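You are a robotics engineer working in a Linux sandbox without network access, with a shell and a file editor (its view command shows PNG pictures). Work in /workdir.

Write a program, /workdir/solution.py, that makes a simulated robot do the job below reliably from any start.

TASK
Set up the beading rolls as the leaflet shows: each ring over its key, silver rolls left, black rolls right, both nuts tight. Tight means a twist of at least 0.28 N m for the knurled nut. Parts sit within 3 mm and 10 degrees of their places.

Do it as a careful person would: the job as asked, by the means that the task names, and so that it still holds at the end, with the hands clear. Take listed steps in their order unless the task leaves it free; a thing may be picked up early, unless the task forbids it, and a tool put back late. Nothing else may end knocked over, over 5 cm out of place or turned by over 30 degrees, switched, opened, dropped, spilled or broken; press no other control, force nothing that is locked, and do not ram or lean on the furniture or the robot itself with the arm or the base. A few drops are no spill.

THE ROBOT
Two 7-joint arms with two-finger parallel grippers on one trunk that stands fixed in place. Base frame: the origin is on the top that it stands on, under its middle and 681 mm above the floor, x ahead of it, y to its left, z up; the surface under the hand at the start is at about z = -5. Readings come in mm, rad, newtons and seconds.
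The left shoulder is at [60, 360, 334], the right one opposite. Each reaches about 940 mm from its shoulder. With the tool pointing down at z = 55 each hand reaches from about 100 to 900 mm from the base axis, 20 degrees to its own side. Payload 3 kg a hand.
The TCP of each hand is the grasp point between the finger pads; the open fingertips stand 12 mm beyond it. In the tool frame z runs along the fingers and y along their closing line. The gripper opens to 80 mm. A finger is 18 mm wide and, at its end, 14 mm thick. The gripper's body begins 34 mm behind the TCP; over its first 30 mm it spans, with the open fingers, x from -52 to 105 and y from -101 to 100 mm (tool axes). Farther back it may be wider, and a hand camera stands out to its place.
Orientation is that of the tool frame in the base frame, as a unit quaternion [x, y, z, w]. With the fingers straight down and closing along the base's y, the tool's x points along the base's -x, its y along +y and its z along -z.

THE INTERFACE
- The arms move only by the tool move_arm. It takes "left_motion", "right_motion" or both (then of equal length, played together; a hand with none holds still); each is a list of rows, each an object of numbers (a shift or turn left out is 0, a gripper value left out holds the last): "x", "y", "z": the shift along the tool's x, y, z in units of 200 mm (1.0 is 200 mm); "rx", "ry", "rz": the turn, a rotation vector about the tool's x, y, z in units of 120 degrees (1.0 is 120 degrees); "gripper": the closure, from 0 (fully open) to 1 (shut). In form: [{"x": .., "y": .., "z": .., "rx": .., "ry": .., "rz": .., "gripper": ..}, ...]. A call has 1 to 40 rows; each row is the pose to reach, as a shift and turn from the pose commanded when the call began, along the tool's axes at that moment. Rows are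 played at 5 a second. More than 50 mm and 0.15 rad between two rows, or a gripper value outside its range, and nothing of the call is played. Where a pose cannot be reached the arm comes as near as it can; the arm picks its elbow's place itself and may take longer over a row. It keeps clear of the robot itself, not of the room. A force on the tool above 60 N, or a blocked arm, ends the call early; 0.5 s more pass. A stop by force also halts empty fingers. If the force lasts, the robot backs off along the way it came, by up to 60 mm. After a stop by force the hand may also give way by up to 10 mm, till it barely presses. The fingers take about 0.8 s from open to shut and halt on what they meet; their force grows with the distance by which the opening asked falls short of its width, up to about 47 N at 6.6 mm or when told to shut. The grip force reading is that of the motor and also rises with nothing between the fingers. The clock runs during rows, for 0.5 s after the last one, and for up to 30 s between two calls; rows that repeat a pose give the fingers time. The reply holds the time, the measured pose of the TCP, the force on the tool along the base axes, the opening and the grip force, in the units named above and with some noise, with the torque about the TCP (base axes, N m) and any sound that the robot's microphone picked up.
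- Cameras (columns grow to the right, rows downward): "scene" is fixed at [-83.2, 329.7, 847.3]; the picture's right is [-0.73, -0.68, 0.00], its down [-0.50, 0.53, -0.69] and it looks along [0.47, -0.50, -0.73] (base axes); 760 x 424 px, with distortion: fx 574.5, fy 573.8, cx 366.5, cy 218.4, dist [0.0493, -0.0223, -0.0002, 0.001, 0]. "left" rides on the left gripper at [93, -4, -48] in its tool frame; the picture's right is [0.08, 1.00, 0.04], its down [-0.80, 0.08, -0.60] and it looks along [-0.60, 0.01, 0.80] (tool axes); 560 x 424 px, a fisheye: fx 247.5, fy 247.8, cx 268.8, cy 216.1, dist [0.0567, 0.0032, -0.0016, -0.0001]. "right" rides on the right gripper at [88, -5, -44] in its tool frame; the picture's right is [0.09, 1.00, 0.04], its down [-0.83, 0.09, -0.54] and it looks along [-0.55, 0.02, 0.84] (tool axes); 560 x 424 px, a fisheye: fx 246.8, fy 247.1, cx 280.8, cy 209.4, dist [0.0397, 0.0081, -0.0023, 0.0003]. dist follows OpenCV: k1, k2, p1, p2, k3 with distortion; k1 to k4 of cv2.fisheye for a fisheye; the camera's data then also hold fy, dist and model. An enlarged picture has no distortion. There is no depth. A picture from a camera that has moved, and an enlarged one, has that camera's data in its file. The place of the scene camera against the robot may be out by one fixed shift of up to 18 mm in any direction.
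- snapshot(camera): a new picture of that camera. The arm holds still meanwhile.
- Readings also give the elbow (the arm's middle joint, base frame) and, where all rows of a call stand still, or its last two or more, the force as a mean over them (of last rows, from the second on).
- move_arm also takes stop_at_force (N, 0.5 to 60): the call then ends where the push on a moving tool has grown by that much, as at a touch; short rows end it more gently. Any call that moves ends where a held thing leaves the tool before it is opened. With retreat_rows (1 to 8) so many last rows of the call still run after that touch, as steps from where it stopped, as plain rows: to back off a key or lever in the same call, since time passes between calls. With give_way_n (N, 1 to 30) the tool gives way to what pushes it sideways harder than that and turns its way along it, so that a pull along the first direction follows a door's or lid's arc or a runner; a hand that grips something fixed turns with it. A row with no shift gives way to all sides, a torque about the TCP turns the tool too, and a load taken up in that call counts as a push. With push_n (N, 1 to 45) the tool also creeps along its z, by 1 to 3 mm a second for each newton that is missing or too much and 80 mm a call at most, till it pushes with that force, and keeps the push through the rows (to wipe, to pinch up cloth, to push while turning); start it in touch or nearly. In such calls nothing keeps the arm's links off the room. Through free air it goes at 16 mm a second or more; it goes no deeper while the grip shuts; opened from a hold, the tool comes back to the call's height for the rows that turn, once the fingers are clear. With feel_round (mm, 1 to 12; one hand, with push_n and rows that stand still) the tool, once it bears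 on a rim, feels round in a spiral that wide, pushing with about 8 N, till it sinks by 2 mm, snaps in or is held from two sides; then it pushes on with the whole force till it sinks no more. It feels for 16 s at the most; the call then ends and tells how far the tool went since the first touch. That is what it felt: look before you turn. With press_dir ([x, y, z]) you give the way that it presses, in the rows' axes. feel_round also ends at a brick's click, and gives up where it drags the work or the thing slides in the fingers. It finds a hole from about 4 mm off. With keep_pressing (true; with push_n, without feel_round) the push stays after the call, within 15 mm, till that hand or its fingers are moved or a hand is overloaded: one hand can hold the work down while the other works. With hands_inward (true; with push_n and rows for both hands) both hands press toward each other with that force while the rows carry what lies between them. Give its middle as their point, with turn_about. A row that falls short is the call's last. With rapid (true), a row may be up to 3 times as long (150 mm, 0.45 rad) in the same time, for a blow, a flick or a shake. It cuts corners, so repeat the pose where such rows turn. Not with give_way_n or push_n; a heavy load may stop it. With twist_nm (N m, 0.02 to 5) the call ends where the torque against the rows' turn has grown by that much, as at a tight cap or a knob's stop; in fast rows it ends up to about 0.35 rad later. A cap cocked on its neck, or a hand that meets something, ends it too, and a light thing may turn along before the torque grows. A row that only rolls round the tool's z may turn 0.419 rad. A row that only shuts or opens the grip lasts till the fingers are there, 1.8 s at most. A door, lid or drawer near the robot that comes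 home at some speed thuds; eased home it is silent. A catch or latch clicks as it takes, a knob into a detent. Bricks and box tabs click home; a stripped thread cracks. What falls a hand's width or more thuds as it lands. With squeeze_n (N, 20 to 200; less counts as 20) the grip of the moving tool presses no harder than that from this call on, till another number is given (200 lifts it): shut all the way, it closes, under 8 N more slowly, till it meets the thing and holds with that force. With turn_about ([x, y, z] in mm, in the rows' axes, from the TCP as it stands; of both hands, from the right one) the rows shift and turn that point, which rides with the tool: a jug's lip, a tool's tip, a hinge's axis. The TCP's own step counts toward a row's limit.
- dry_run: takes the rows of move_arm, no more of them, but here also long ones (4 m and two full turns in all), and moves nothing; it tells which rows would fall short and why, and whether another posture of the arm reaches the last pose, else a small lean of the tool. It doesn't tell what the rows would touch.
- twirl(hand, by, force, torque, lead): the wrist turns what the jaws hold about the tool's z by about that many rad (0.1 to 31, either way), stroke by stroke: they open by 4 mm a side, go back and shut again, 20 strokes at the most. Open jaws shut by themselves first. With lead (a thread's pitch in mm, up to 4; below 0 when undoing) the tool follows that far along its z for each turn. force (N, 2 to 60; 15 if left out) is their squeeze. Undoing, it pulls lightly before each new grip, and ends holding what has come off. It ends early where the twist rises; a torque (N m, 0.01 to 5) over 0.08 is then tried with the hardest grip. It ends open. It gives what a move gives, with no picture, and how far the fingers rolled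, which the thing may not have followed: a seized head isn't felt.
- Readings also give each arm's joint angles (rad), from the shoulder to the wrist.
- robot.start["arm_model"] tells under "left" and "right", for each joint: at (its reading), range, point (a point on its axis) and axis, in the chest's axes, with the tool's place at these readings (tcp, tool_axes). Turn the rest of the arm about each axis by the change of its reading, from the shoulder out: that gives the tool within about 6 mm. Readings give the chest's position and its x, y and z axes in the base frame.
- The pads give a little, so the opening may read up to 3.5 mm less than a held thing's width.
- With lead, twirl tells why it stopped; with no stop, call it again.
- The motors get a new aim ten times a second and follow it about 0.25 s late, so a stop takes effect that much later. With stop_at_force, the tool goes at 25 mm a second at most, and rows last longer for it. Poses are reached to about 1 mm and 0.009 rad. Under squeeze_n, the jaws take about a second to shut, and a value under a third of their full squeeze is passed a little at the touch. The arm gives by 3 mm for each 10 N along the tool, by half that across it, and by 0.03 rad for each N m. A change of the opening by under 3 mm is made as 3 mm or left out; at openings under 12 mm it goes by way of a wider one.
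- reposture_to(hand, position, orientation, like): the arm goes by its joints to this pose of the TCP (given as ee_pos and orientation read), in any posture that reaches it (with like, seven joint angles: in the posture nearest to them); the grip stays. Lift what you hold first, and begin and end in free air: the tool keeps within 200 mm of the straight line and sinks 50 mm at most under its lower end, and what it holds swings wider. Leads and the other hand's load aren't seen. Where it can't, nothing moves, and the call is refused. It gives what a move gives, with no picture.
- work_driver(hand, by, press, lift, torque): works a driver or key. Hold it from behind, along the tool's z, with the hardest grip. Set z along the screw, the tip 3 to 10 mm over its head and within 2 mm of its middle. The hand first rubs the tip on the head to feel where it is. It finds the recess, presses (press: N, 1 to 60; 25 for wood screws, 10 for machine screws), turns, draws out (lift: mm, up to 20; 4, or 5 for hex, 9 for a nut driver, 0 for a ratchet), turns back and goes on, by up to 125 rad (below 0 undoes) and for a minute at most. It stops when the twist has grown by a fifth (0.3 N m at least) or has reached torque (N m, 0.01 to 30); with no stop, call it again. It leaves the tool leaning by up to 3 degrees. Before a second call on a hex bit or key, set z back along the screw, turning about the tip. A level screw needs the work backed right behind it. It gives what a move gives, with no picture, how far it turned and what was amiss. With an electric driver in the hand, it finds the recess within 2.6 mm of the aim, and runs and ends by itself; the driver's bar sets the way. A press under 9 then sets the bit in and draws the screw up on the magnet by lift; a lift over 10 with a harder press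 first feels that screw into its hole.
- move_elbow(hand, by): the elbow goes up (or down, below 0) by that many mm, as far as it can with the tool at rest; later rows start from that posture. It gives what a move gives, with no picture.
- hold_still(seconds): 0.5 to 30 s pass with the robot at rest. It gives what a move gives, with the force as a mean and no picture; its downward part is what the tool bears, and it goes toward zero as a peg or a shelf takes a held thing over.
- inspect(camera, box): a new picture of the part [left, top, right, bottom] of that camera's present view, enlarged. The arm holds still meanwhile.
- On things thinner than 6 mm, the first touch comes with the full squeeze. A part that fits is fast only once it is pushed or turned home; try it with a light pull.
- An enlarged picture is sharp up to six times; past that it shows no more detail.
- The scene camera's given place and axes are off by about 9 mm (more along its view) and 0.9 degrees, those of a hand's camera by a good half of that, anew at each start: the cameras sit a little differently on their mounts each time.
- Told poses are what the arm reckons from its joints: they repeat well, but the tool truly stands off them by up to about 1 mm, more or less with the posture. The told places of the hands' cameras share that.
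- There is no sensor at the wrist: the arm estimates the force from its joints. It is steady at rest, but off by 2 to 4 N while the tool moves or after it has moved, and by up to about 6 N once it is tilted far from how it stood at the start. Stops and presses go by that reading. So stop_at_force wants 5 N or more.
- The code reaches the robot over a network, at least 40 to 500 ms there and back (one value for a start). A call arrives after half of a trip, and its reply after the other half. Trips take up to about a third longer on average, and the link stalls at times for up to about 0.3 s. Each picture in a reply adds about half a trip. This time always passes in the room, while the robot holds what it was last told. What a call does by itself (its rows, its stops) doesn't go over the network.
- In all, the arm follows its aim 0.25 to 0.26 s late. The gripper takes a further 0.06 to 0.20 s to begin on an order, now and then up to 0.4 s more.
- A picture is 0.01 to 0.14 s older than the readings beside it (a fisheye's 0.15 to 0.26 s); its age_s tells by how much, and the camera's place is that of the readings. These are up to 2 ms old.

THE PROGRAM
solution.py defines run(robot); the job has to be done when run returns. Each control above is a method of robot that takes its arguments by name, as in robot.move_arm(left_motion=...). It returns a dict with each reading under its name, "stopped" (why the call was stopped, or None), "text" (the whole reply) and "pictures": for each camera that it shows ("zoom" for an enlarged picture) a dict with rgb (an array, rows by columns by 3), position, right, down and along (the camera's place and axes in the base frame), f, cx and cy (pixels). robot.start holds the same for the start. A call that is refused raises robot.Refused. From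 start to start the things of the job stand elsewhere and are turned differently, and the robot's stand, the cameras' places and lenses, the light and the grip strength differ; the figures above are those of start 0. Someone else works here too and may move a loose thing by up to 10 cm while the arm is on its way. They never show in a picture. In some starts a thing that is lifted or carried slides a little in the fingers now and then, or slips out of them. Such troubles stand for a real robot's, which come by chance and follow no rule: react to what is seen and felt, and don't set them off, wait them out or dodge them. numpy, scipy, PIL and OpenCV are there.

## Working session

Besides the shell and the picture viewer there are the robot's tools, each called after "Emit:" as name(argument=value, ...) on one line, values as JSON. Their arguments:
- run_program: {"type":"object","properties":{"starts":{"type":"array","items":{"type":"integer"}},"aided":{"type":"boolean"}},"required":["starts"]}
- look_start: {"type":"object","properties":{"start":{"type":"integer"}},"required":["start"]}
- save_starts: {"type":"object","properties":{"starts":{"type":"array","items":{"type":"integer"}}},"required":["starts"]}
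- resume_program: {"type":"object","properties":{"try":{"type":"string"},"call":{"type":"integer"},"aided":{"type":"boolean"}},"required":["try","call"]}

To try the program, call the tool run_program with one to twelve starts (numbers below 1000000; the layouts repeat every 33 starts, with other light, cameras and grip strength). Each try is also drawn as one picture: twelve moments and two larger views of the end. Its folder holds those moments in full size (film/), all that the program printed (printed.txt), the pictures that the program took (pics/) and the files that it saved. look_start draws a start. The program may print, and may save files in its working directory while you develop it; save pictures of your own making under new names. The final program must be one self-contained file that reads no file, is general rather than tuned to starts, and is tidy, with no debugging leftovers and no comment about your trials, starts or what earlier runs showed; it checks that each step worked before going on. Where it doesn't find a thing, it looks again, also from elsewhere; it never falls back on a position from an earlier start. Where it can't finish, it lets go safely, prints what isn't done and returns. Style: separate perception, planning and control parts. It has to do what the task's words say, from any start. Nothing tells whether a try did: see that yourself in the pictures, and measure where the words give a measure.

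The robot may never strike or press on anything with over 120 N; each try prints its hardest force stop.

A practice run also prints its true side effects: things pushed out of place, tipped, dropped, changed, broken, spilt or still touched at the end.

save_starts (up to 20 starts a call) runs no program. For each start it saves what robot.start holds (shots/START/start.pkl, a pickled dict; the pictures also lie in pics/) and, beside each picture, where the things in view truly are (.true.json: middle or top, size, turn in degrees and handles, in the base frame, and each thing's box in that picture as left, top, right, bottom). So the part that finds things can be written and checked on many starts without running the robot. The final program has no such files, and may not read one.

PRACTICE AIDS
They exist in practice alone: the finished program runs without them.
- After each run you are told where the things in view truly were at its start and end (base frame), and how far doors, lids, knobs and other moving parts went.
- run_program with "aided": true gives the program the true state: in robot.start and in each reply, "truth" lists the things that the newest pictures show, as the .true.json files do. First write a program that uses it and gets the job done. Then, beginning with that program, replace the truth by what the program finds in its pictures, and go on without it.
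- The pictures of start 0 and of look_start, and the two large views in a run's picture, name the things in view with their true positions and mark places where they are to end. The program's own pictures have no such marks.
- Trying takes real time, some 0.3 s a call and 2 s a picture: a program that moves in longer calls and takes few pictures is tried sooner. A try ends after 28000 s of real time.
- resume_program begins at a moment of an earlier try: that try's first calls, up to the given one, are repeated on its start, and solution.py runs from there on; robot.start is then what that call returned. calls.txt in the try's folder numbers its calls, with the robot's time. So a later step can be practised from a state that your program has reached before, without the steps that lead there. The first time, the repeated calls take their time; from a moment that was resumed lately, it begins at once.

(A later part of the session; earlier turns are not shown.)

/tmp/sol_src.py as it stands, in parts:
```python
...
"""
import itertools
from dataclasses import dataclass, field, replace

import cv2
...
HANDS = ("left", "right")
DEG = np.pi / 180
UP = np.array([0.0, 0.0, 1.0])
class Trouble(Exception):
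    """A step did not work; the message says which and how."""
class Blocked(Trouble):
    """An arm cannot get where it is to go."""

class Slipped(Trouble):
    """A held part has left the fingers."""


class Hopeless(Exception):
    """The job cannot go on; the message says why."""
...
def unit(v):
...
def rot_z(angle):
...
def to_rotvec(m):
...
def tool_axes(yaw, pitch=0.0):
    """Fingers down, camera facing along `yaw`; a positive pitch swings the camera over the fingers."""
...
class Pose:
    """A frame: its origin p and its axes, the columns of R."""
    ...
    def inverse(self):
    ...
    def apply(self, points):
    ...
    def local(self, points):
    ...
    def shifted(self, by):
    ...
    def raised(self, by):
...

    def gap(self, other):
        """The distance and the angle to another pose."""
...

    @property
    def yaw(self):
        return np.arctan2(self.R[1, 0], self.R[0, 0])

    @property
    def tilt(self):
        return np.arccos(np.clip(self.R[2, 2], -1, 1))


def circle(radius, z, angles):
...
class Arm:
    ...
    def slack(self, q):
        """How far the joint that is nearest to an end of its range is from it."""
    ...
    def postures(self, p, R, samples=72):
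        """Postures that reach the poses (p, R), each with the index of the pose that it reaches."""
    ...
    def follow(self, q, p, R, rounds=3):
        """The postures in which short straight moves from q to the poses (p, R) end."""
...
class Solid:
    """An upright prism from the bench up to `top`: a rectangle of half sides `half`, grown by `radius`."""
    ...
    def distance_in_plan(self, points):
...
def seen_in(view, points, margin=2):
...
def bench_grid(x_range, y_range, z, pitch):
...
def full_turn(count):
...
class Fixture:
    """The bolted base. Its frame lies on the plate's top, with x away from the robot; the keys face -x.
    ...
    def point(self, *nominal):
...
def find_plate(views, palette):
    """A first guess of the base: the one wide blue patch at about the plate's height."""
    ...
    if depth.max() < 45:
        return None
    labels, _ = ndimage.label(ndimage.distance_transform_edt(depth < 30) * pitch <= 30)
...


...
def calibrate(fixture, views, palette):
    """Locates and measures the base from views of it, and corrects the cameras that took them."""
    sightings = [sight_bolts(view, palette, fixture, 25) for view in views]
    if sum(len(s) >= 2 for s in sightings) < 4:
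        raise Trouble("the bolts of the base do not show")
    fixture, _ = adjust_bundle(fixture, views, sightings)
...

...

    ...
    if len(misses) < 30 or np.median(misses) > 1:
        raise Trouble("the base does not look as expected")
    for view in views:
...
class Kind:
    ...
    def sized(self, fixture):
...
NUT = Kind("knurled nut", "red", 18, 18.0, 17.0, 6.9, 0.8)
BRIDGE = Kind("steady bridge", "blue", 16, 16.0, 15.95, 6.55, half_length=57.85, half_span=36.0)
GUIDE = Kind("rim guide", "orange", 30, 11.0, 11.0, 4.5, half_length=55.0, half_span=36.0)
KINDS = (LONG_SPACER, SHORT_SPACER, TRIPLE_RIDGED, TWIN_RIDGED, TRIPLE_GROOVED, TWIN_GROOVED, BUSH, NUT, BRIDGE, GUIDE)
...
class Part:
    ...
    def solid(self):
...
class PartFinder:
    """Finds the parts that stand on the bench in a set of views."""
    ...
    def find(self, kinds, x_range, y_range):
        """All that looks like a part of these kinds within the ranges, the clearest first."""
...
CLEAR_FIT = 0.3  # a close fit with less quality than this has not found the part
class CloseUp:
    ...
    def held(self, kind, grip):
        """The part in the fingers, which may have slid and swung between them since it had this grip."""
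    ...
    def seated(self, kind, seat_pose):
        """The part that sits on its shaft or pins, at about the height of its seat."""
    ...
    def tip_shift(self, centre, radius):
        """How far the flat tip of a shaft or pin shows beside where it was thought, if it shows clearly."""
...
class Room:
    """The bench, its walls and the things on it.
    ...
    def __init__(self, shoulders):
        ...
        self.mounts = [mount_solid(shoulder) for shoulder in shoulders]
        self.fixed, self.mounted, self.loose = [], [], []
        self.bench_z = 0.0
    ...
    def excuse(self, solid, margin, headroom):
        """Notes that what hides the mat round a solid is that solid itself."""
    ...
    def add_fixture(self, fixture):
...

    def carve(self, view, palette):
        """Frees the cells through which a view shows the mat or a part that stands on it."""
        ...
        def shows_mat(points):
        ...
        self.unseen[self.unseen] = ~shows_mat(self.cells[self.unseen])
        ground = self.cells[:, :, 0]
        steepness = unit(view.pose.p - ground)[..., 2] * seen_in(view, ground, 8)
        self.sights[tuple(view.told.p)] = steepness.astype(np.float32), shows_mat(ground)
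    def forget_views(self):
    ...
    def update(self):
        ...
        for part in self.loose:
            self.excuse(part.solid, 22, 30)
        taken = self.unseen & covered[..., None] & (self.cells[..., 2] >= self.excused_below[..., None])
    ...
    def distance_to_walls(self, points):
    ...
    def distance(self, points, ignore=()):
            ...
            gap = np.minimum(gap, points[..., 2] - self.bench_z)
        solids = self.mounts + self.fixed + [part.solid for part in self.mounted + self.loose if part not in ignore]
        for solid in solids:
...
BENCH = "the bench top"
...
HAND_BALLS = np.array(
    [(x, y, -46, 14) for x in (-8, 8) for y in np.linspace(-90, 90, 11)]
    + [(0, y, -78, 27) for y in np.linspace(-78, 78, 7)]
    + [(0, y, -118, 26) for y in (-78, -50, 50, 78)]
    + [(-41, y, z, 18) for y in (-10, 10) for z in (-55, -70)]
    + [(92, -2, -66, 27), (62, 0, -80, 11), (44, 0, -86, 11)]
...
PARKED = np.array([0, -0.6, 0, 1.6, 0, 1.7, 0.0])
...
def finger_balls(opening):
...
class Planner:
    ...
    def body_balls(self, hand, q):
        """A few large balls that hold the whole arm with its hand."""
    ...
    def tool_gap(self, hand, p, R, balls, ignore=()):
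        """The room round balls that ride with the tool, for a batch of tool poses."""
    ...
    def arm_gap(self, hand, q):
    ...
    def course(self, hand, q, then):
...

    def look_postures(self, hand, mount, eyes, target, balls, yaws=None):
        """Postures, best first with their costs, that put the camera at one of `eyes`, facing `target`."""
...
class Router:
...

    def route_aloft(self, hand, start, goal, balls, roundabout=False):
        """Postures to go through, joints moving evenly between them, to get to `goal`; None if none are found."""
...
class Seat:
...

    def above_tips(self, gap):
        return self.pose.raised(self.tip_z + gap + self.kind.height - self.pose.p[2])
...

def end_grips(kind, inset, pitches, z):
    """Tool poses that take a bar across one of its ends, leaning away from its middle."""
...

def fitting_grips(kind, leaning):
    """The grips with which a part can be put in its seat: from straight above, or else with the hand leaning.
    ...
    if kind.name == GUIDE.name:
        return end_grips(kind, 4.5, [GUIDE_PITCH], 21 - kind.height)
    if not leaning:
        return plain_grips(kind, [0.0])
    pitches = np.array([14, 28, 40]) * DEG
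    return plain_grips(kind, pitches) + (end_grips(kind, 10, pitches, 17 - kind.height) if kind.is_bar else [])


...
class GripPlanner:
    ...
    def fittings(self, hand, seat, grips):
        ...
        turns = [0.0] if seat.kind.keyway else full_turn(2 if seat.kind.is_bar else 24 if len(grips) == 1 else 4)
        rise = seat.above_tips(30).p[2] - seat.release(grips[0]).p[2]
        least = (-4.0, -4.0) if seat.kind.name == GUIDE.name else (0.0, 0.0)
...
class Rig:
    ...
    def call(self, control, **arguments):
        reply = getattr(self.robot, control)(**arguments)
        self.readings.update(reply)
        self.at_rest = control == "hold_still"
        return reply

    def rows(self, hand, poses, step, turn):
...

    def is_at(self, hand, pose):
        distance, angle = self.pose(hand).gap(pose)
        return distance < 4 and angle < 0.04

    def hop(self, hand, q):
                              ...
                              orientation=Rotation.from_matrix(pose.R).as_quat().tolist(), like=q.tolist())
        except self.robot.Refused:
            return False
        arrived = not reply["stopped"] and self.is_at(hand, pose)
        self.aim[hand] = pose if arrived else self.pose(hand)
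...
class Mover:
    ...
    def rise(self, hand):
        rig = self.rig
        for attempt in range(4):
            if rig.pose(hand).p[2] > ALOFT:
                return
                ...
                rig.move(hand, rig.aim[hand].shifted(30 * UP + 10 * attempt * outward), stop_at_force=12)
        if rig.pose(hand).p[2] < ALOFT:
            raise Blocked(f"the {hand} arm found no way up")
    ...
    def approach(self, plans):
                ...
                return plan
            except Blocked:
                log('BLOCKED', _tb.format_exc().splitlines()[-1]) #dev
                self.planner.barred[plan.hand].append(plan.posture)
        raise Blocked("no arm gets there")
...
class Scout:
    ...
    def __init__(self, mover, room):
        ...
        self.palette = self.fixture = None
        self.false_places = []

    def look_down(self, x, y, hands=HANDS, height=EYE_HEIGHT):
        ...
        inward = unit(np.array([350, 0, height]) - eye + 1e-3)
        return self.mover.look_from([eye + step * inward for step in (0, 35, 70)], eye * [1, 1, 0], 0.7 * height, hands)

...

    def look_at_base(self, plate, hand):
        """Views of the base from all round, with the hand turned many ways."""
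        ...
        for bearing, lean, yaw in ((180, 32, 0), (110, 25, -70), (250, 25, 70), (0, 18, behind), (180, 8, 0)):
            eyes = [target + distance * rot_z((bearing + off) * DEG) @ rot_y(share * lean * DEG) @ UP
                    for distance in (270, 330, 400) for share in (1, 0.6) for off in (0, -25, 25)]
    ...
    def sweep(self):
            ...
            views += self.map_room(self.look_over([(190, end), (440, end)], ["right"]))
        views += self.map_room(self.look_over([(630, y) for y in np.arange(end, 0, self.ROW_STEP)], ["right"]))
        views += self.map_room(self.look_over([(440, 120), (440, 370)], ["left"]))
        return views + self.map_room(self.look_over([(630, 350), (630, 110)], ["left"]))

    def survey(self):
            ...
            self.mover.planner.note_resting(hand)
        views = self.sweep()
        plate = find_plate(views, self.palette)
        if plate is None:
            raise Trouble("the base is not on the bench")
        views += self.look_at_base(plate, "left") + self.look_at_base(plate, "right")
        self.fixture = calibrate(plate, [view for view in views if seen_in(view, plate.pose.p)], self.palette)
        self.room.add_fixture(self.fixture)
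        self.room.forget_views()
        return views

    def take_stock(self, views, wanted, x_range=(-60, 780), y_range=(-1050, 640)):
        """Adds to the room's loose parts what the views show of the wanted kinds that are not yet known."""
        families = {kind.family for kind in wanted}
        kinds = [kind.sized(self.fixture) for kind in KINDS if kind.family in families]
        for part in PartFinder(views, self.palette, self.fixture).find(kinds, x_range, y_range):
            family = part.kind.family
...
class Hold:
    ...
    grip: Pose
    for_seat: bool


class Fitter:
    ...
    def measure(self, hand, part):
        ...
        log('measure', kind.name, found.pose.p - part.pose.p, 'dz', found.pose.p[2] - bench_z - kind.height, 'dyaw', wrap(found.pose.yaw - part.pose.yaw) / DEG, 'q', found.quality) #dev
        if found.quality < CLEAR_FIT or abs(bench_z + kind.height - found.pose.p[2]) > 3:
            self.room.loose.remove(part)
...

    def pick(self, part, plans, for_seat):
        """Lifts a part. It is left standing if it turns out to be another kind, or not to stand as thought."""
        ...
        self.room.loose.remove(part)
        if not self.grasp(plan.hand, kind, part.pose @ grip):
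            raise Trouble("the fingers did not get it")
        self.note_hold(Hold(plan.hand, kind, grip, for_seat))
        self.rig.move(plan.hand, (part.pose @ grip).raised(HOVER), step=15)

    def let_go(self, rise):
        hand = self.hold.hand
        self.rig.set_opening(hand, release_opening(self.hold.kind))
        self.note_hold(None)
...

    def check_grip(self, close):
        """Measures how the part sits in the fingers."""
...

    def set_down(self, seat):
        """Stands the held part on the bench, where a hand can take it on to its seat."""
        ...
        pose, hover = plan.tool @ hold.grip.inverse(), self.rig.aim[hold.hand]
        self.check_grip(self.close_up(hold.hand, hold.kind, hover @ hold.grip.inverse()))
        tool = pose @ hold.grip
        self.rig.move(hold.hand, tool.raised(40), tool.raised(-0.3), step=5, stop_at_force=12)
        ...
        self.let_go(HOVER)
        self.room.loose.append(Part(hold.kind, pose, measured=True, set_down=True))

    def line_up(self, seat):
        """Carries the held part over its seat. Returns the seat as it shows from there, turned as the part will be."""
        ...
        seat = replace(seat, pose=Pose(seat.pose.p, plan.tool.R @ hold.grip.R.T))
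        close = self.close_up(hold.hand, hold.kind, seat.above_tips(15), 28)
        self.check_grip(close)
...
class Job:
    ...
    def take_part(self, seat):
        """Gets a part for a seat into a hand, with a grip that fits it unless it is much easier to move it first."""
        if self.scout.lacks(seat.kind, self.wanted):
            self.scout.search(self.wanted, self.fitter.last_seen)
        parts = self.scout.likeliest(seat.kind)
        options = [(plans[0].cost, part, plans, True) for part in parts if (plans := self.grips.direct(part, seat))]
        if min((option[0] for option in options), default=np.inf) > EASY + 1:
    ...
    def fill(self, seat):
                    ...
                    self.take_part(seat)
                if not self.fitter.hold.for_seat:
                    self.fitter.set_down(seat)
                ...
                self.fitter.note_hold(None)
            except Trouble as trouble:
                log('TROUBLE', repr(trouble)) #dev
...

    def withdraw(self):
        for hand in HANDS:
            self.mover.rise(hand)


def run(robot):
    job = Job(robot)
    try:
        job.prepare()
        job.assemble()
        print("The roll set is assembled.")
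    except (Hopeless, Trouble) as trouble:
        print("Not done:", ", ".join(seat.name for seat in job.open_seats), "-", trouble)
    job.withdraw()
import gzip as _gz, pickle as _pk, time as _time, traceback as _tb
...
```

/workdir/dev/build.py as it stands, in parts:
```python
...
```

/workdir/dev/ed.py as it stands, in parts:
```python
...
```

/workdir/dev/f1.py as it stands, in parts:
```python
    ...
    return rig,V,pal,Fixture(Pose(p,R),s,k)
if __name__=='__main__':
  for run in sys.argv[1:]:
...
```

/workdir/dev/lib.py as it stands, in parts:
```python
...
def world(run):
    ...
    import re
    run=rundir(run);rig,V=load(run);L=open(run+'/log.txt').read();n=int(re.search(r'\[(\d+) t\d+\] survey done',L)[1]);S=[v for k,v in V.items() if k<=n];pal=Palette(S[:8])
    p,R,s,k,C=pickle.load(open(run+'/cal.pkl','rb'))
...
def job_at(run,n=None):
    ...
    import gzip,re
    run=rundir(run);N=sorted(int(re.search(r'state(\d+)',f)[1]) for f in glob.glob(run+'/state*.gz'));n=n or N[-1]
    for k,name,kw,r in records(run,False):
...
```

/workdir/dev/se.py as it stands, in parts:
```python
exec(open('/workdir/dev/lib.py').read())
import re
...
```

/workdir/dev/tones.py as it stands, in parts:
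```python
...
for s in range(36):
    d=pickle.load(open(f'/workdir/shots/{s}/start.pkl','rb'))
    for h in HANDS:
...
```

```bash
cd /workdir && cat > /tmp/e.py <<'E'
exec(open('/workdir/dev/ed.py').read())
sub('00',('''class Slipped(Trouble):
    """A held part has left the fingers."""
''','''class Lost(Trouble):
    """A part is not where it was thought to be."""


class Slipped(Lost):
    """A held part has left the fingers."""
'''))
sub('30',('self.fixed, self.mounted, self.loose = [], [], []','self.fixed, self.mounted, self.loose, self.mistaken = [], [], [], []'),
('self.excuse(part.solid, 22, 30)','self.excuse(part.solid, 8, 16)'),
('self.mounted + self.loose if part not in ignore]','parts if part not in ignore]'),
('        solids = self.mounts + self.fixed + [part','        parts = self.mounted + self.loose + self.mistaken\n        solids = self.mounts + self.fixed + [part'),
("        ground = self.cells[:, :, 0]\n","        self.mistaken = [part for part in self.mistaken if not shows_mat(part.pose.p[None])[0]]\n        ground = self.cells[:, :, 0]\n"))
sub('40',('''    def look_postures(''','''    def swivel_range(self, hand, centre):
        """How far an arm can swing its tool, either way from where it is, round an upright axis through a point."""
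        arm, limits = self.arms[hand], []
        tool = Pose(centre).inverse() @ arm.pose(self.joints_of(hand))
        for step in (-0.05, 0.05):
            q, turn = self.joints_of(hand), 0.0
            while abs(turn) < 1.4:
                pose = Pose(centre, rot_z(turn + step)) @ tool
                q, before = arm.follow(q, pose.p, pose.R), q
                if (arm.slack(q) < min(0.12, arm.slack(before)) or np.abs(q - before).max() > 0.15
                        or self.arm_gap(hand, q) < 6 or self.tool_gap(hand, pose.p, pose.R, HAND_BALLS) < 6):
                    break
                turn += step
            limits.append(turn)
        return limits

    def look_postures('''))
sub('42',('''    def route_aloft(''','''    def step_clear(self, hand, q, start, balls):
        """A tool pose near `start` that is higher or leaves the arm more room."""
        arm = self.planner.arms[hand]
        p, R = poses_of(pose_numbers(start.raised(15)) + self.random.uniform(-1, 1, (200, 6)) * [25, 25, 15, 0.06, 0.06, 0.1])
        q = arm.follow(np.tile(q, (len(p), 1)), p, R)
        room = np.minimum(self.planner.tool_gap(hand, p, R, balls), self.planner.arm_gap(hand, q))
        best = np.argmax(np.minimum(room, 60) + 0.2 * p[:, 2] + 200 * np.minimum(arm.slack(q), 0.15))
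        return Pose(p[best], R[best])

    def route_aloft('''))
sub('44',('''    def above_tips(self, gap):''','''    @property
    def hover(self):
        """Where the part waits over its seat; the rim guide, held by one end, needs room to sag."""
        return self.above_tips(60 if self.kind.name == GUIDE.name else 30)

    def above_tips(self, gap):'''),
(('def end_grips(','def fitting_grips'),''),
('''        return end_grips(kind, 4.5, [GUIDE_PITCH], 21 - kind.height)
    if not leaning:
        return plain_grips(kind, [0.0])
    pitches = np.array([14, 28, 40]) * DEG
    return plain_grips(kind, pitches) + (end_grips(kind, 10, pitches, 17 - kind.height) if kind.is_bar else [])
''','''        by_end = Pose((kind.half_length - 4.5, 0, 22.5 - kind.height), tool_axes(0.0, GUIDE_PITCH))
        return [by_end, Pose(R=rot_z(np.pi)) @ by_end]
    return plain_grips(kind, np.array([14, 28, 40] if leaning else [0]) * DEG)
'''),
('rise = seat.above_tips(30).p[2] -','rise = seat.hover.p[2] -'))
sub('50',('''        reply = getattr(self.robot, control)(**arguments)
''','''        try:
            reply = getattr(self.robot, control)(**arguments)
        except self.robot.Refused as refusal:
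            raise Blocked(f"the robot refused a move ({refusal})") from refusal
'''),
('''        except self.robot.Refused:
            return False
''','''        except Blocked:
            return False
'''),
('''    def is_at(self, hand, pose):
        distance, angle = self.pose(hand).gap(pose)
        return distance < 4 and angle < 0.04''','''    def is_at(self, hand, pose, within=8.0):
        distance, angle = self.pose(hand).gap(pose)
        return distance < within and angle < 0.04'''))
sub('54',(('        for attempt in range(4):\n            if rig.pose(hand).p[2] > ALOFT','        if rig.pose(hand).p[2] < ALOFT'),'''        for _ in range(8):
            if rig.pose(hand).p[2] > ALOFT:
                return
            state = hand, rig.joints(hand), rig.aim[hand], self.balls(hand)
            if not self.follow_any(hand, self.router.ways_up(*state)):
                log('NOTE step clear') #dev
                rig.move(hand, self.router.step_clear(hand, rig.joints(hand), rig.aim[hand], state[-1]), stop_at_force=12)
'''))
sub('60',('        self.false_places = []\n',''),
('[(630, y) for y','[(760, y) for y'),('[(630, 350), (630, 110)]','[(760, 350), (760, 110)]'),
('for step in (0, 35, 70)], eye','for step in (0, 35, 70, 120)], eye'),
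(('        views = self.sweep()\n','        self.room.add_fixture'),'''        views = self.sweep()
        plate = find_plate(views, self.palette)
        if plate is None:
            views += self.map_room(self.look_over([(320, y) for y in (-480, -240, 0, 240)], HANDS))
            plate = find_plate(views, self.palette)
        if plate is None:
            raise Hopeless("the base is not to be seen on the bench")
        for swing in (0, 20, -20):
            views += self.look_at_base(plate, "left", swing) + self.look_at_base(plate, "right", swing)
            self.fixture = calibrate(plate, [view for view in views if seen_in(view, plate.pose.p)], self.palette)
            if self.fixture:
                break
        else:
            raise Hopeless("the base cannot be measured")
'''),
('def look_at_base(self, plate, hand):','def look_at_base(self, plate, hand, swing):'),('(bearing + off) * DEG','(bearing + swing + off) * DEG'),
(('    def take_stock(',None),'''    def take_stock(self, views, wanted, x_range=(-60, 820), y_range=(-1050, 640)):
        """Adds to the room's loose parts what the views show of the wanted kinds that are not yet known."""
        room, families = self.room, {kind.family for kind in wanted if self.misses(kind, wanted)}
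        kinds = [kind.sized(self.fixture) for kind in KINDS if kind.family in families]
        for part in PartFinder(views, self.palette, self.fixture).find(kinds, x_range, y_range):
            known = (any(other.solid.distance_in_plan(part.pose.p) < 4 for other in room.loose)
                     or any(np.hypot(*(other.pose.p - part.pose.p)[:2]) < 7 for other in room.mistaken))
            log('stock', part.kind.name, part.pose.p, part.pose.yaw / DEG, part.quality, part.info, self.misses(part.kind, wanted) and not known) #dev
            if self.misses(part.kind, wanted) and not known:
                room.add(part)
        self.map_room(views)

    def misses(self, kind, wanted):
        """Whether too few parts of a kind's family are known, or all of them are for certain of another kind."""
        family = [part for part in self.room.loose if part.kind.family == kind.family]
        return (len(family) < sum(k.family == kind.family for k in wanted)
                or kind in wanted and all(part.measured and part.kind != kind for part in family))

    def likeliest(self, kind, wanted):
        """The loose parts that seem to be of a kind; failing that, one of its family that may have been mistaken."""
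        if all(part.kind != kind for part in self.room.loose) and not self.misses(kind, wanted):
            part = next(p for p in self.room.loose if p.kind.family == kind.family and not p.measured)
            part.kind, part.pose = kind, part.pose.raised(kind.height - part.kind.height)
        return [part for part in self.room.loose if part.kind == kind]

    def look_for(self, wanted, stations):
        """Looks from one station after the other till no part of the first wanted kind is missing."""
        for x, y, height in stations:
            view = self.misses(wanted[0], wanted) and self.look_down(x, y, height=height)
            if view:
                self.take_stock([view], wanted, (x - 330, x + 330), (y - 330, y + 330))

    def search_round(self, wanted, near):
        places = near + circle(150, 0, full_turn(4) + 0.8)
        self.look_for(wanted, [(near[0], near[1], 400)] + [(x, y, 450) for x, y, _ in places])

    def search_bench(self, wanted, near):
        """Looks all over the bench; then again from lower down, giving what was ruled out a second chance."""
        for height, spacing in ((self.EYE_HEIGHT, 220), (420, 170)):
            stations = bench_grid((130, 700), (-900, 560), height, spacing).reshape(-1, 3)
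            stations = stations[self.room.distance_to_walls(stations) > -60]
            self.look_for(wanted, sorted(stations, key=lambda station: np.linalg.norm(station - near)))
            if self.likeliest(wanted[0], wanted):
                return
            self.room.mistaken = []
        raise Hopeless("it is not to be seen on the bench")

'''))
sub('30',('''    def carve(self''','''    def add(self, part):
        """Notes a loose part; nothing else can stand where it stands."""
        self.loose.append(part)
        self.mistaken = [other for other in self.mistaken if other.solid.distance_in_plan(part.pose.p) > part.kind.radius]

    def carve(self'''))
sub('64',('    for_seat: bool\n','    for_seat: bool\n    sags: bool = False\n'),
(('        if found.quality < CLEAR_FIT or','    def pick('),'''        if found.quality < 1.25 * CLEAR_FIT or abs(bench_z + kind.height - found.pose.p[2]) > 3:
            self.room.loose.remove(part)
            self.room.mistaken.append(part)
            raise Lost("it is not where it was seen")
        part.kind, part.pose, part.measured = kind, found.pose, True

    def grasp(self, hand, width, tool):
        """Goes down to a tool pose and shuts the fingers; goes back up unless they hold a thing of that width."""
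        rig, hover, opening = self.rig, self.rig.aim[hand], self.rig.opening(hand)
        rig.move(hand, tool.raised(min(40, hover.p[2] - tool.p[2])), tool, step=5, stop_at_force=12)
        if rig.is_at(hand, tool, 4.5):
            excess = rig.set_opening(hand, 0) - width
            log('grasp', excess) #dev
            if -5 < excess < 2:
                return True
            rig.set_opening(hand, opening)
        rig.move(hand, rig.aim[hand].raised(30), hover)
        return False

'''),
('''        if not self.grasp(plan.hand, kind, part.pose @ grip):
            raise Trouble("the fingers did not get it")''','''        if not self.grasp(plan.hand, 2 * kind.radius, part.pose @ grip):
            raise Lost("the fingers did not get it")'''),
('''.raised(HOVER), step=15)

    def let_go''','''.raised(HOVER), step=15)
        if kind.is_bar and abs(grip.p[0]) > 5:
            self.check_grip()

    def let_go'''),
(('    def check_grip(','    def set_down('),'''    def check_grip(self, close=None):
        """Measures how the part sits in the fingers. A bar that sags is noted as it will be once it is propped up."""
        hold = self.hold
        close = close or self.close_up(hold.hand, hold.kind, self.rig.aim[hold.hand] @ hold.grip.inverse())
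        if self.rig.opening(hold.hand) < 2 * hold.kind.radius - 8:
            raise Slipped("the part is no longer in the fingers")
        part = close.held(hold.kind, hold.grip)
        d = hold.grip @ close.view.tool.inverse() @ part.pose; log('held', close.view.tool.local(part.pose.p) - hold.grip.inverse().p, hold.grip.R.T @ to_rotvec(d.R) / DEG, 'q', part.quality) #dev
        if part.quality > CLEAR_FIT and unit(part.pose.local(close.view.pose.p))[2] > 0.2:
            grip = part.pose.inverse() @ close.view.tool
            hold.sags |= hold.kind.is_bar and abs(grip.p[0]) > 15 and grip.gap(hold.grip)[1] > 3 * DEG
            hold.grip = Pose(grip.p, hold.grip.R) if hold.sags else grip
            self.mover.loads[hold.hand] = part_balls(hold.kind, grip.inverse())

'''),
('        self.check_grip(self.close_up(hold.hand, hold.kind, hover @ hold.grip.inverse()))\n','        self.check_grip()\n'),
('        self.room.loose.append(Part(hold.kind, pose, measured=True, set_down=True))','        self.room.add(Part(hold.kind, pose, measured=True, set_down=True))'),
(('        close = self.close_up(hold.hand, hold.kind, seat.above_tips(15), 28)',None),'''        close = self.close_up(hold.hand, hold.kind, seat.hover.raised(-15), 28)
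        self.check_grip(close)
        if seat.kind.keyway:
            return seat
        radius = self.fixture.scale * (Fixture.PIN_TIP_RADIUS if seat.kind.name == GUIDE.name else Fixture.TIP_RADIUS)
        tips = [seat.above_tips(0).apply((end * seat.kind.half_span, 0, -seat.kind.height)) for end in (1, -1)]
        nearer = min(tips, key=lambda tip: np.linalg.norm(tip - close.view.pose.p))
        return replace(seat, pose=seat.pose.shifted(close.tip_shift(nearer, radius)))

    def prop_up(self, seat):
        """Rests the sagging rim guide with its middle on the nearer pin, and slides it level over the other one."""
        hold, span = self.hold, seat.kind.half_span
        outward = seat.pose.R @ unit(hold.grip.p * [1, 0, 0])

        def tools(*places):
            return [seat.above_tips(gap).shifted(offset * outward) @ hold.grip for offset, gap in places]

        self.rig.move(hold.hand, *tools((span + 3, 55), (span + 3, -1.5)), step=5, stop_at_force=10)
        self.check_grip()
        self.rig.move(hold.hand, *tools((span / 2, -1.2), (0, -0.8)), step=3, stop_at_force=10)

    def slide_on(self, seat):
        """Leads a ring or a bar down over its shafts or pins, and lets go of it."""
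        rig, hold = self.rig, self.hold
        if hold.sags:
            self.prop_up(seat)
        else:
            rig.move(hold.hand, seat.above_tips(20) @ hold.grip, seat.above_tips(4) @ hold.grip, step=10)
        for pose, force in ((seat.above_tips(-6), 10), (seat.release(hold.grip), 20)):
            tool = pose @ hold.grip
            rig.move(hold.hand, tool, step=4, stop_at_force=force)
            log('slide', rig.pose(hold.hand).p - tool.p, rig.force(hold.hand)) #dev
            if rig.pose(hold.hand).p[2] > tool.p[2] + 2.5:
                rig.move(hold.hand, seat.hover @ hold.grip, step=10)
                raise Trouble("it does not slide on")
        self.let_go(seat.hover.p[2] - seat.release(hold.grip).p[2])

    def screw_on(self, seat):
        """Sets a nut on its thread and turns it till it is tight; takes it off again if it does not get tight."""
        rig, hold = self.rig, self.hold
        rig.move(hold.hand, seat.above_tips(20) @ hold.grip, seat.above_tips(3) @ hold.grip, step=10)
        rig.move(hold.hand, seat.above_tips(-8) @ hold.grip, step=1, stop_at_force=6)
        log('nut on tip', rig.pose(hold.hand).p - (seat.pose @ hold.grip).p, rig.force(hold.hand), rig.joints(hold.hand)) #dev
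        self.note_hold(None)
        tight = NutDriver(rig, self.mover.planner, hold, seat, self.fixture.thread_pitch).tighten()
        rig.set_opening(hold.hand, release_opening(hold.kind))
        rig.move(hold.hand, rig.aim[hold.hand].raised(seat.hover.p[2] - seat.pose.p[2]), step=15)
        return tight

    def shows_seated(self, hand, seat):
        part = self.close_up(hand, seat.kind, seat.pose).seated(seat.kind, seat.pose)
        log('SEATED', seat.name, part.pose.p - seat.pose.p, 'q', part.quality) #dev
        return part.quality > 1.1 * CLEAR_FIT and abs(part.pose.p[2] - seat.pose.p[2]) < 3

    def take_back(self, hold, seat):
        """Feels for a part that has stuck on the way to its seat and lifts it off; tells whether there was one."""
        rig, hand, hover = self.rig, hold.hand, self.rig.aim[hold.hand]
        is_nut = seat.kind.name == NUT.name
        level = seat.release(hold.grip).raised(4 if is_nut else -3 * bool(seat.kind.keyway)) @ hold.grip
        log('NOTE take back') #dev
        rig.set_opening(hand, release_opening(hold.kind))
        if not self.grasp(hand, 2 * hold.kind.radius, hover.raised(level.p[2] - hover.p[2])):
            return False
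        if is_nut:
            NutDriver(rig, self.mover.planner, hold, seat, self.fixture.thread_pitch).undo()
        self.note_hold(hold)
        rig.move(hand, rig.aim[hand].raised(hover.p[2] - rig.aim[hand].p[2]), step=5, stop_at_force=30)
        return True

    def fit(self, seat):
        """Puts the held part in its seat. One that was let go on its shaft and is not felt above its seat is home."""
        hold, seat = self.hold, self.line_up(seat)
        is_nut, on_shaft, sound = seat.kind.name == NUT.name, False, True
        try:
            if is_nut:
                sound = self.screw_on(seat)
            else:
                self.slide_on(seat)
                on_shaft = True
        except Slipped:
            self.note_hold(None)
            self.rig.move(hold.hand, seat.hover @ hold.grip, step=10)
        if sound and self.shows_seated(hold.hand, seat):
            return
        if self.take_back(hold, seat):
            raise Trouble("it did not go home")
        if not on_shaft:
            raise Lost("it fell from its seat")
'''))
sub('24',('''    @property
    def plate(self):''','''    @property
    def thread_pitch(self):
        return 2.15 * self.stretch

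    @property
    def plate(self):'''),
('''    """Locates and measures the base from views of it, and corrects the cameras that took them."""''','''    """Measures the base from views of it and corrects the cameras that took them; None if it shows too poorly."""'''),
('        raise Trouble("the bolts of the base do not show")','        return None'),('        raise Trouble("the base does not look as expected")','        return None'))
open('/workdir/src/56_nuts.py','w').write('''
class NutDriver:
    """Turns a nut that a hand holds on its thread: by rolling the wrist, or by swinging a leaning hand round it."""

    TIGHT = 0.36  # N m

    def __init__(self, rig, planner, hold, seat, pitch):
        self.rig, self.planner, self.seat, self.pitch = rig, planner, seat, pitch
        self.hand, self.grip = hold.hand, hold.grip
        self.leans = np.pi - hold.grip.tilt > 5 * DEG

    def tighten(self):
        """Tells whether the nut got tight."""
        return self.swing_down() if self.leans else "torque asked" in self.twirl(1, self.TIGHT)

    def undo(self):
        """Ends with the nut off its thread and in the fingers."""
        if not self.leans:
            self.twirl(-1, 2 * self.TIGHT)
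        if self.leans or self.rig.opening(self.hand) > 2 * self.seat.kind.radius + 2:
            self.rig.set_opening(self.hand, release_opening(self.seat.kind))
            raise Hopeless("the nut neither goes home nor comes off")

    def twirl(self, sense, torque):
        """Twirls till the robot stops, and tells why it did."""
        for _ in range(6):
            reply = self.rig.call("twirl", hand=self.hand, by=31 * sense, lead=self.pitch * sense, torque=torque)
            self.rig.aim[self.hand] = self.rig.pose(self.hand)
            log('twirl', self.rig.pose(self.hand).p - (self.seat.pose @ self.grip).p, self.rig.force(self.hand), self.rig.torque(self.hand), self.rig.opening(self.hand)) #dev
            if reply["stopped"]:
                return reply["stopped"]
        return ""

    def swing(self, by, sink=0.0, **options):
        """Swings the hand round the shaft, sinking as it goes but not below the seat; tells why it stopped, or None."""
        tool = Pose(self.seat.pose.p).inverse() @ self.rig.aim[self.hand]
        sink = min(sink, tool.p[2] - self.grip.p[2])
        arc = [Pose(self.seat.pose.p - share * sink * UP, rot_z(share * by)) @ tool for share in (0.25, 0.5, 0.75, 1)]
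        return self.rig.move(self.hand, *arc, **options)

    def swing_down(self):
        """Runs the nut down with a light grip, and where it resists turns it slowly with the hardest one."""
        rig, hand, resists = self.rig, self.hand, False
        for _ in range(90):
            ahead = self.planner.swivel_range(hand, self.seat.pose.p)[0]
            if resists:
                tight = self.swing(max(ahead, -0.6), turn=0.016, twist_nm=self.TIGHT)
            else:
                tight = False
            resists = not resists and self.swing(ahead, -ahead * self.pitch / (2 * np.pi), turn=0.1, twist_nm=0.15)
            log('swing', ahead, bool(resists), bool(tight), rig.pose(hand).p - self.seat.pose.p, rig.force(hand), rig.torque(hand)) #dev
            rig.set_opening(hand, release_opening(self.seat.kind), squeeze_n=200)
            if tight:
                return True
            self.swing(self.planner.swivel_range(hand, self.seat.pose.p)[1], turn=0.14)
            if rig.set_opening(hand, 0, squeeze_n=200 if resists else 20) < 2 * self.seat.kind.radius - 6:
                break
        rig.set_opening(hand, release_opening(self.seat.kind), squeeze_n=200)
        return False

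''')
sub('70',('''        if self.scout.lacks(seat.kind, self.wanted):
            self.scout.search(self.wanted, self.fitter.last_seen)
        parts = self.scout.likeliest(seat.kind)
''','''        if not self.scout.likeliest(seat.kind, self.wanted):
            self.scout.search_bench(self.wanted, self.fitter.last_seen)
        parts = self.scout.likeliest(seat.kind, self.wanted)
'''),
(('                if not self.fitter.hold.for_seat:','            except Trouble as trouble'),'''                if self.fitter.hold.for_seat:
                    return self.fitter.fit(seat)
                self.fitter.set_down(seat)
            except Lost as trouble:
                log('TROUBLE', repr(trouble)) #dev
                reason = str(trouble)
                self.fitter.note_hold(None)
                self.scout.search_round(self.wanted, self.fitter.last_seen)
'''),
(('    def withdraw(','def run('),'''    def withdraw(self):
        """Lays down what is still held, and lifts both hands clear."""
        with suppress(Trouble):
            if self.fitter.hold:
                self.fitter.set_down(self.open_seats[0])
        with suppress(Trouble):
            if self.fitter.hold:
                self.fitter.lay_down()
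        for hand in HANDS:
            with suppress(Trouble):
                self.mover.rise(hand)


'''))
sub('64',('''    def line_up(self''','''    def lay_down(self):
        """Lowers the held part where it is till it bears on something, and lets go."""
        hand, tool = self.hold.hand, self.rig.aim[self.hold.hand]
        self.rig.move(hand, tool.raised(self.room.bench_z + FINGERTIP - tool.p[2]), stop_at_force=8)
        self.let_go(HOVER)

    def line_up(self'''))
sub('00',('import itertools\n','import itertools\nfrom contextlib import suppress\n'))
E
python3 /tmp/e.py && python3 dev/build.py && cat > dev/p1.py <<'E'
exec(open('/workdir/dev/lib.py').read())
import re,time
# plan costs for all parts after a survey, room rebuilt from the views
for run in sys.argv[1:]:
    run=rundir(run.replace('s','_start'));L=open(run+'/log.txt').read();n=int(re.search(r'\[(\d+) t\d+\] survey done',L)[1])
    N=sorted(int(re.search(r'state(\d+)',f)[1]) for f in glob.glob(run+'/state*.gz'));job=job_at(run,N[0]);rig,V=load(run,set(range(n+1)))
    for v in V.values(): v.camera=job.rig.cameras[v.hand]
    r=job.room;r.excused_below=Room([a.shoulder for a in rig.arms.values()]).excused_below;r.add_fixture(job.scout.fixture);r.forget_views();job.scout.map_room(V.values());o=''
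    for s in job.open_seats:
        P=[p for p in r.loose if p.kind==s.kind]
        if not P: o+=' none';continue
        d=[((job.grips.direct(p,s) or [Approach(0,0,0,99)])[0].cost,i) for i,p in enumerate(P)];c,i=min(d)
        o+=f' {c:.1f}'
        if c>5.5: f,i=min(((job.grips.fetch(p) or [Approach(0,0,0,99)])[0].cost,i) for i,p in enumerate(P));o+=f'/{f:.1f}'
        r.loose.remove(P[i]);r.mounted.append(Part(s.kind,s.pose))
    print(run[-8:],o);cv2.imwrite(f'/tmp/rm{run.split("start")[1]}.png',roommap(r,truth(int(run.split('start')[1])))[...,::-1])
E
python3 dev/p1.py 017s0 017s3 017s6 017s7 017s9 017s10 017s11
```

```text
built 2539 lines
7_start0  0.7 1.7 0.9 1.2 1.2 2.7 none 0.5 1.6 3.8 2.8 2.9 13.7/5.9 99.0/0.2
7_start3  2.2 2.6 2.4 1.7 4.0 99.0/4.1 0.8 1.9 1.2 2.9 0.9 1.9 10.2/2.9 99.0/0.9
7_start6  1.2 2.7 1.8 2.4 0.9 1.8 1.0 5.6/2.6 0.5 1.8 8.4/4.7 1.4 3.8 0.9
7_start7  3.4 4.3 1.7 4.2 1.3 2.6 1.8 3.0 2.9 3.3 4.5 9.7/3.3 12.4/4.7 99.0/99.0
7_start9  3.0 3.4 none 1.2 1.1 99.0/4.9 1.6 3.7 2.2 3.2 1.8 1.1 2.7 99.0/99.0
_start10  0.9 4.4 5.4 1.0 2.1 5.4 0.4 2.1 0.9 2.5 2.8 2.3 3.7 2.5
_start11  4.6 3.4 0.6 0.7 0.7 2.2 none none 0.8 1.5 2.0 0.4 0.7 99.0/99.0
```

```bash
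cd /workdir && cat > /tmp/a.py <<'E'
exec(open('/workdir/dev/lib.py').read())
ims=[]
for s in (7,9,11):
    im=cv2.imread(f'/tmp/rm{s}.png')[...,::-1];ims.append(tag(np.ascontiguousarray(im[40:,30:500]),s))
    print(s,[(t['name'],np.round(t['centre']),np.round(t['size']),round(t['yaw'])) for t in truth(s) if 'guide' in t['name'] or 'leaf' in t['name']])
save(ims,3,1.35)
E
python3 /tmp/a.py
```

```text
7 [('rim guide', array([204., 483.,  13.]), array([113.,  23.,  30.]), -61), ('leaflet', array([535., 117., 127.]), array([383., 201., 258.]), -83)]
9 [('rim guide', array([ 45., 193.,  13.]), array([122.,  24.,  31.]), 12), ('leaflet', array([578.,  55., 145.]), array([435., 212., 296.]), -86)]
11 [('rim guide', array([ 537., -192.,   11.]), array([112.,  22.,  32.]), -78), ('leaflet', array([706., -31., 141.]), array([469., 197., 293.]), -88)]
```

View /workdir/view/m.png

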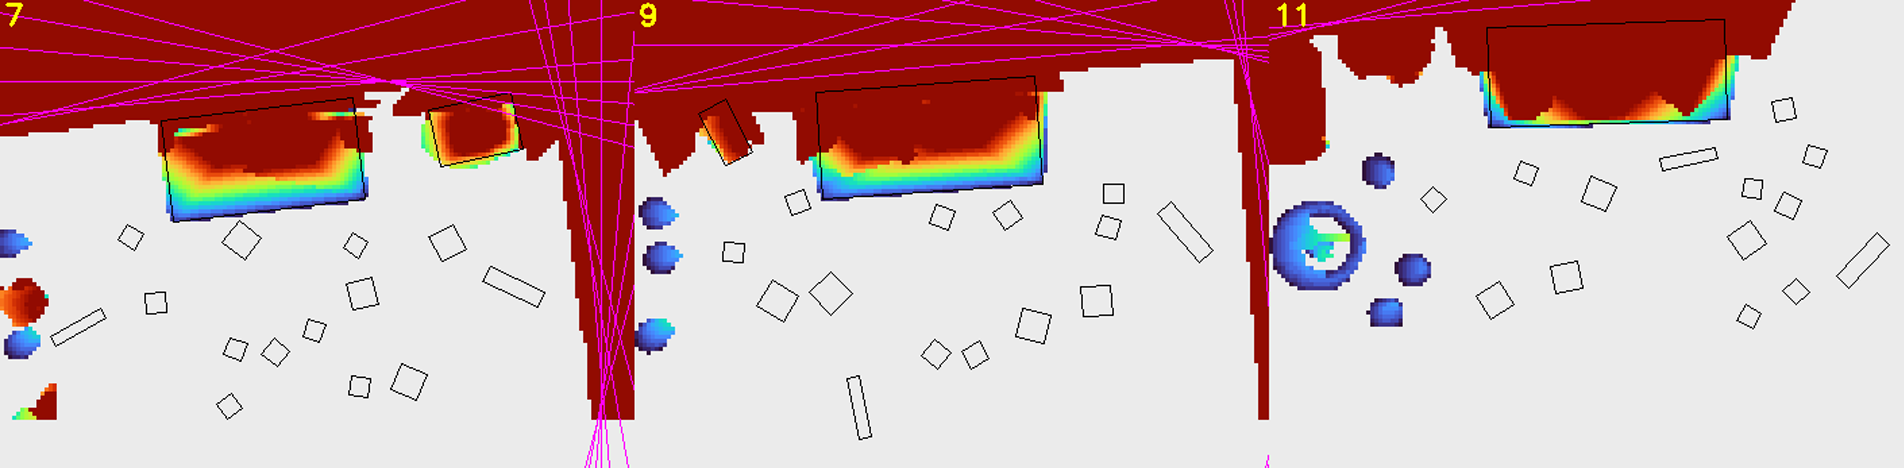

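```bash
cd /workdir && python3 - <<'E'
exec(open('/workdir/dev/lib.py').read())
for t in truth(7): print({k:(np.round(v).astype(int).tolist() if k in('centre','size') else v) for k,v in t.items() if k in('name','centre','size','yaw')})
E
ls dev shots/7
```

```text
{'name': 'long spacer', 'centre': [197, 17, 11], 'size': [36, 36, 26], 'yaw': -18.0}
{'name': 'triple ridged roll', 'centre': [270, -79, 11], 'size': [54, 53, 26], 'yaw': 14.0}
{'name': 'short spacer', 'centre': [161, 172, 6], 'size': [36, 36, 16], 'yaw': 162.0}
{'name': 'twin ridged roll', 'centre': [371, -247, 13], 'size': [55, 54, 30], 'yaw': 27.0}
{'name': 'brass bush', 'centre': [252, 329, 6], 'size': [40, 40, 16], 'yaw': 94.0}
{'name': 'long spacer', 'centre': [382, 379, 11], 'size': [36, 36, 26], 'yaw': 58.0}
{'name': 'triple grooved roll', 'centre': [97, -171, 11], 'size': [55, 55, 26], 'yaw': -23.0}
{'name': 'short spacer', 'centre': [366, -65, 6], 'size': [36, 36, 16], 'yaw': 147.0}
{'name': 'twin grooved roll', 'centre': [376, 159, 13], 'size': [55, 55, 30], 'yaw': -38.0}
{'name': 'brass bush', 'centre': [154, 93, 6], 'size': [40, 40, 16], 'yaw': -129.0}
{'name': 'steady bridge', 'centre': [284, -378, 6], 'size': [119, 33, 16], 'yaw': 64.0}
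{'name': 'rim guide', 'centre': [204, 483, 13], 'size': [113, 23, 30], 'yaw': -61.0}
{'name': 'knurled nut', 'centre': [48, 184, 7], 'size': [37, 37, 18], 'yaw': 124.0}
{'name': 'knurled nut', 'centre': [86, -73, 7], 'size': [37, 37, 18], 'yaw': -9.0}
{'name': 'deionised water jug', 'centre': [594, -303, 130], 'size': [166, 115, 264], 'yaw': -78.0}
{'name': 'leaflet', 'centre': [535, 117, 127], 'size': [383, 201, 258], 'yaw': -83.0}
dev:
ba0.py
base.py
build.py
c1.py
c2.py
c3.py
c4.py
c5.py
ed.py
errs.py
f1.py
fo.py
hops.py
kin0.py
lay.py
lg.sh
lib.py
mont.py
p1.py
res.sh
se.py
show.py
st.py
sum.py
t1.py
t2.py
t3.py
t4.py
t5.py
t6.py
t7.py
tones.py
v.py
vv.py
w1.py

shots/7:
pics
start.pkl
```

```bash
cd /workdir && cat > dev/p2.py <<'E'
exec(open('/workdir/dev/lib.py').read())
def fake(s):
    R=_R();R.start=pickle.load(open(f'/workdir/shots/{s}/start.pkl','rb'));job=Job(R);r=job.room;T=truth(s);K={k.name:k for k in KINDS}
    H=np.full(r.cells.shape[:2],-1.);G=r.cells[:,:,0];r.walls=[(np.array([1.,0,0]),900.)]
    for t in T:
        c=np.array(t['centre']);z=np.array(t['size']);y=t['yaw']*DEG
        if t['name'] in K:
            k=K[t['name']];k=k.sized(Fixture(Pose(),z[1]/2/k.radius,z[2]/k.height));r.bench_z=c[2]-z[2]/2
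            if all(np.linalg.norm(p.pose.p[:2]-c[:2])>20 for p in r.loose): r.loose.append(Part(k,Pose(c+UP*z[2]/2,rot_z(y))))
        else:
            m=Solid(c[:2],0,0,z[:2]/2,y).distance_in_plan(G)<4;h=np.full(H.shape,c[2]+z[2]/2+20)
            if t['name']=='leaflet': u=(G-c)@rot_z(y)[:,1]+z[1]/2;h=np.clip(u*1.6+15,0,320)
            H[m]=np.maximum(H[m],h[m])
    r.heights=H;r.field=ndimage.distance_transform_edt(np.arange(56)*8.>H[...,None]).astype(np.float32)*8
    for h in HANDS: job.mover.planner.resting[h]=job.mover.planner.body_balls(h,PARKED)
    return job
if __name__=='__main__':
  only=sys.argv[1]
  for s in (map(int,sys.argv[2:]) if sys.argv[2:] else range(33)):
    job=fake(s);r=job.room;N=[k.name for L in LEAFLET_RINGS for k in L]+[BRIDGE.name,NUT.name,GUIDE.name];o=''
    for p in sorted(r.loose,key=lambda p:N.index(p.kind.name)):
        if only=='all' or p.kind.is_bar:
            f=job.grips.fetch(p);c=f[0].cost if f else 99
            if c>6: o+=f' | {p.kind.name} {p.pose.p[:2].round().astype(int)} {p.pose.yaw/DEG:.0f} {c:.1f}'
        r.loose.remove(p)
    if o: print(s,o,flush=True)
E
time python3 dev/p2.py all
```

```text
0  | knurled nut [ 189 -378] 69 6.0
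1  | short spacer [ 172 -322] -23 26.4
9  | rim guide [ 45 193] 12 99.0
18  | twin grooved roll [ 187 -353] -159 7.0
23  | short spacer [88 38] 29 99.0
28  | steady bridge [ 131 -206] 156 99.0 | rim guide [ 16 127] -89 9.8
32  | short spacer [  77 -235] 63 9.1
real	2m47.010s
user	2m40.483s
sys	0m4.808s
```

```bash
cd /workdir && cat > dev/p3.py <<'E'
__name__='x';exec(open('/workdir/dev/p2.py').read())
def why(job,p,grips):
    pl=job.mover.planner;P,R=stacked([p.pose@g for g in grips])
    for h in HANDS:
        lv=P+np.linspace(0,HOVER,4)[:,None,None]*UP
        gf=pl.tool_gap(h,lv,R,finger_balls(approach_opening(p.kind)),(BENCH,p)).min(0);gh=pl.tool_gap(h,lv,R,HAND_BALLS,(BENCH,p)).min(0)
        ok=(gf>1)&(gh>4);q,ix=pl.arms[h].postures(P+HOVER*UP,R,360);o=f'  {h} finger {gf.max():.0f} hand {gh.max():.0f} roomy {ok.sum()}/{len(ok)} reach {len(set(ix))}'
        if len(q):
            st,c=pl.course(h,q,[(P[ix]+35*UP,R[ix]),(P[ix],R[ix])]);f=np.isfinite(c);o+=f' course {len(set(ix[f]))}'
            if f.any():
                ag=pl.arm_gap(h,st[:,f]).min(0);m=np.minimum(ag-8,np.minimum(gh-4,gf-1)[ix[f]]);b=m.argmax();i=ix[f][b]
                o+=f' best: arm {ag[b]:.0f} hand {gh[i]:.0f} fing {gf[i]:.0f} strain {c[f][b]:.1f} q {q[f][b]} z {R[i][:,2]}'
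        print(o)
def case(s,name,near=None):
    if isinstance(s,str):
        job=job_at(s)
    else: job=fake(s)
    r=job.room;N=[k.name for L in LEAFLET_RINGS for k in L]+[BRIDGE.name,NUT.name,GUIDE.name];r.loose=[p for p in r.loose if N.index(p.kind.name)>=N.index(name)]
    return job,min((p for p in r.loose if p.kind.name==name),key=lambda p:np.linalg.norm(p.pose.p[:2]-(near or 0)))
CASES=[(9,'rim guide'),(23,'short spacer',[88,38]),(28,'steady bridge'),('017_start7','rim guide'),(1,'short spacer',[172,-322]),(28,'rim guide')]
E
cat > /tmp/a.py <<'E'
exec(open('/workdir/dev/p3.py').read())
for c in CASES[:5]:
    job,p=case(*c);print(c);why(job,p,fetching_grips(p.kind,True))
a=job.rig.arms['right'];print(a.low,a.high)
E
python3 /tmp/a.py
```

```text
bash:  5592 Killed                     python3 /tmp/a.py
```

```bash
cd /workdir && sed -i 's/postures(P+HOVER\*UP,R,360)/postures(P+HOVER*UP,R,120)/; s/ag=pl.arm_gap(h,st\[:,f\]).min(0)/ag=np.concatenate([pl.arm_gap(h,x).min(0) for x in np.array_split(st[:,f],f.sum()\/\/500+1,1)])/' dev/p3.py && python3 /tmp/a.py
```

```text
(9, 'rim guide')
  left finger 37 hand -10 roomy 0/130 reach 124 course 99 best: arm 0 hand -12 fing 33 strain 26.3 q [ 0.15 -0.25  1.67  2.84 -2.69 -0.35  1.6 ] z [ 0.1   0.02 -0.99]
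  right finger 13 hand -34 roomy 0/130 reach 130 course 130 best: arm -2 hand -34 fing 4 strain 3.6 q [ 2.81  0.99 -1.21  2.12  1.19  1.   -2.45] z [-0. -0. -1.]
(23, 'short spacer', [88, 38])
  left finger 25 hand 0 roomy 0/1404 reach 1402 course 1396 best: arm 5 hand 0 fing 19 strain 2.4 q [-0.28  0.37  1.52  2.95  0.45  0.19 -2.01] z [-0.41 -0.14 -0.9 ]
  right finger 25 hand 0 roomy 0/1404 reach 1404 course 1398 best: arm 7 hand 0 fing 19 strain 0.5 q [ 0.19  0.48  1.08  2.57 -0.09  0.62 -2.11] z [-0.41 -0.14 -0.9 ]
(28, 'steady bridge')
  left finger 9 hand -25 roomy 0/130 reach 130 course 130 best: arm -12 hand -25 fing 5 strain 0.4 q [ 1.47  0.82 -0.31  1.55  0.73  1.49  0.44] z [-0.63  0.28 -0.72]
  right finger 31 hand -1 roomy 0/130 reach 127 course 112 best: arm 70 hand -7 fing 7 strain 29.5 q [-0.15  0.47  0.41  2.68 -2.77 -0.54 -2.83] z [-0.52  0.23 -0.82]
('017_start7', 'rim guide')
  left finger 51 hand 4 roomy 0/130 reach 124 course 109 best: arm 46 hand 1 fing 50 strain 30.3 q [ 0.82  0.45 -0.58  2.73  2.72 -0.5  -3.55] z [-0.28  0.5  -0.82]
  right finger 27 hand -20 roomy 0/130 reach 23 course 16 best: arm -14 hand -20 fing 27 strain 0.6 q [ 1.36  1.03 -0.05  1.23  1.15  0.58  1.5 ] z [-0.34  0.61 -0.72]
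(1, 'short spacer', [172, -322])
  left finger -1 hand -13 roomy 0/1404 reach 1351 course 1344 best: arm -9 hand -13 fing -3 strain 0.2 q [ 0.89  0.93  0.55  1.47 -0.01  0.99 -1.92] z [-0.44  0.02 -0.9 ]
  right finger 19 hand 11 roomy 21/1404 reach 564 course 475 best: arm 80 hand 11 fing 19 strain 31.0 q [-0.58  0.42  0.81  2.77  2.81 -0.55  0.63] z [-0.44  0.02 -0.9 ]
[-2.86 -1.73 -2.86  0.65 -2.86 -0.58 -3.65] [2.86 1.73 2.86 3.04 2.86 3.12 2.08]
```

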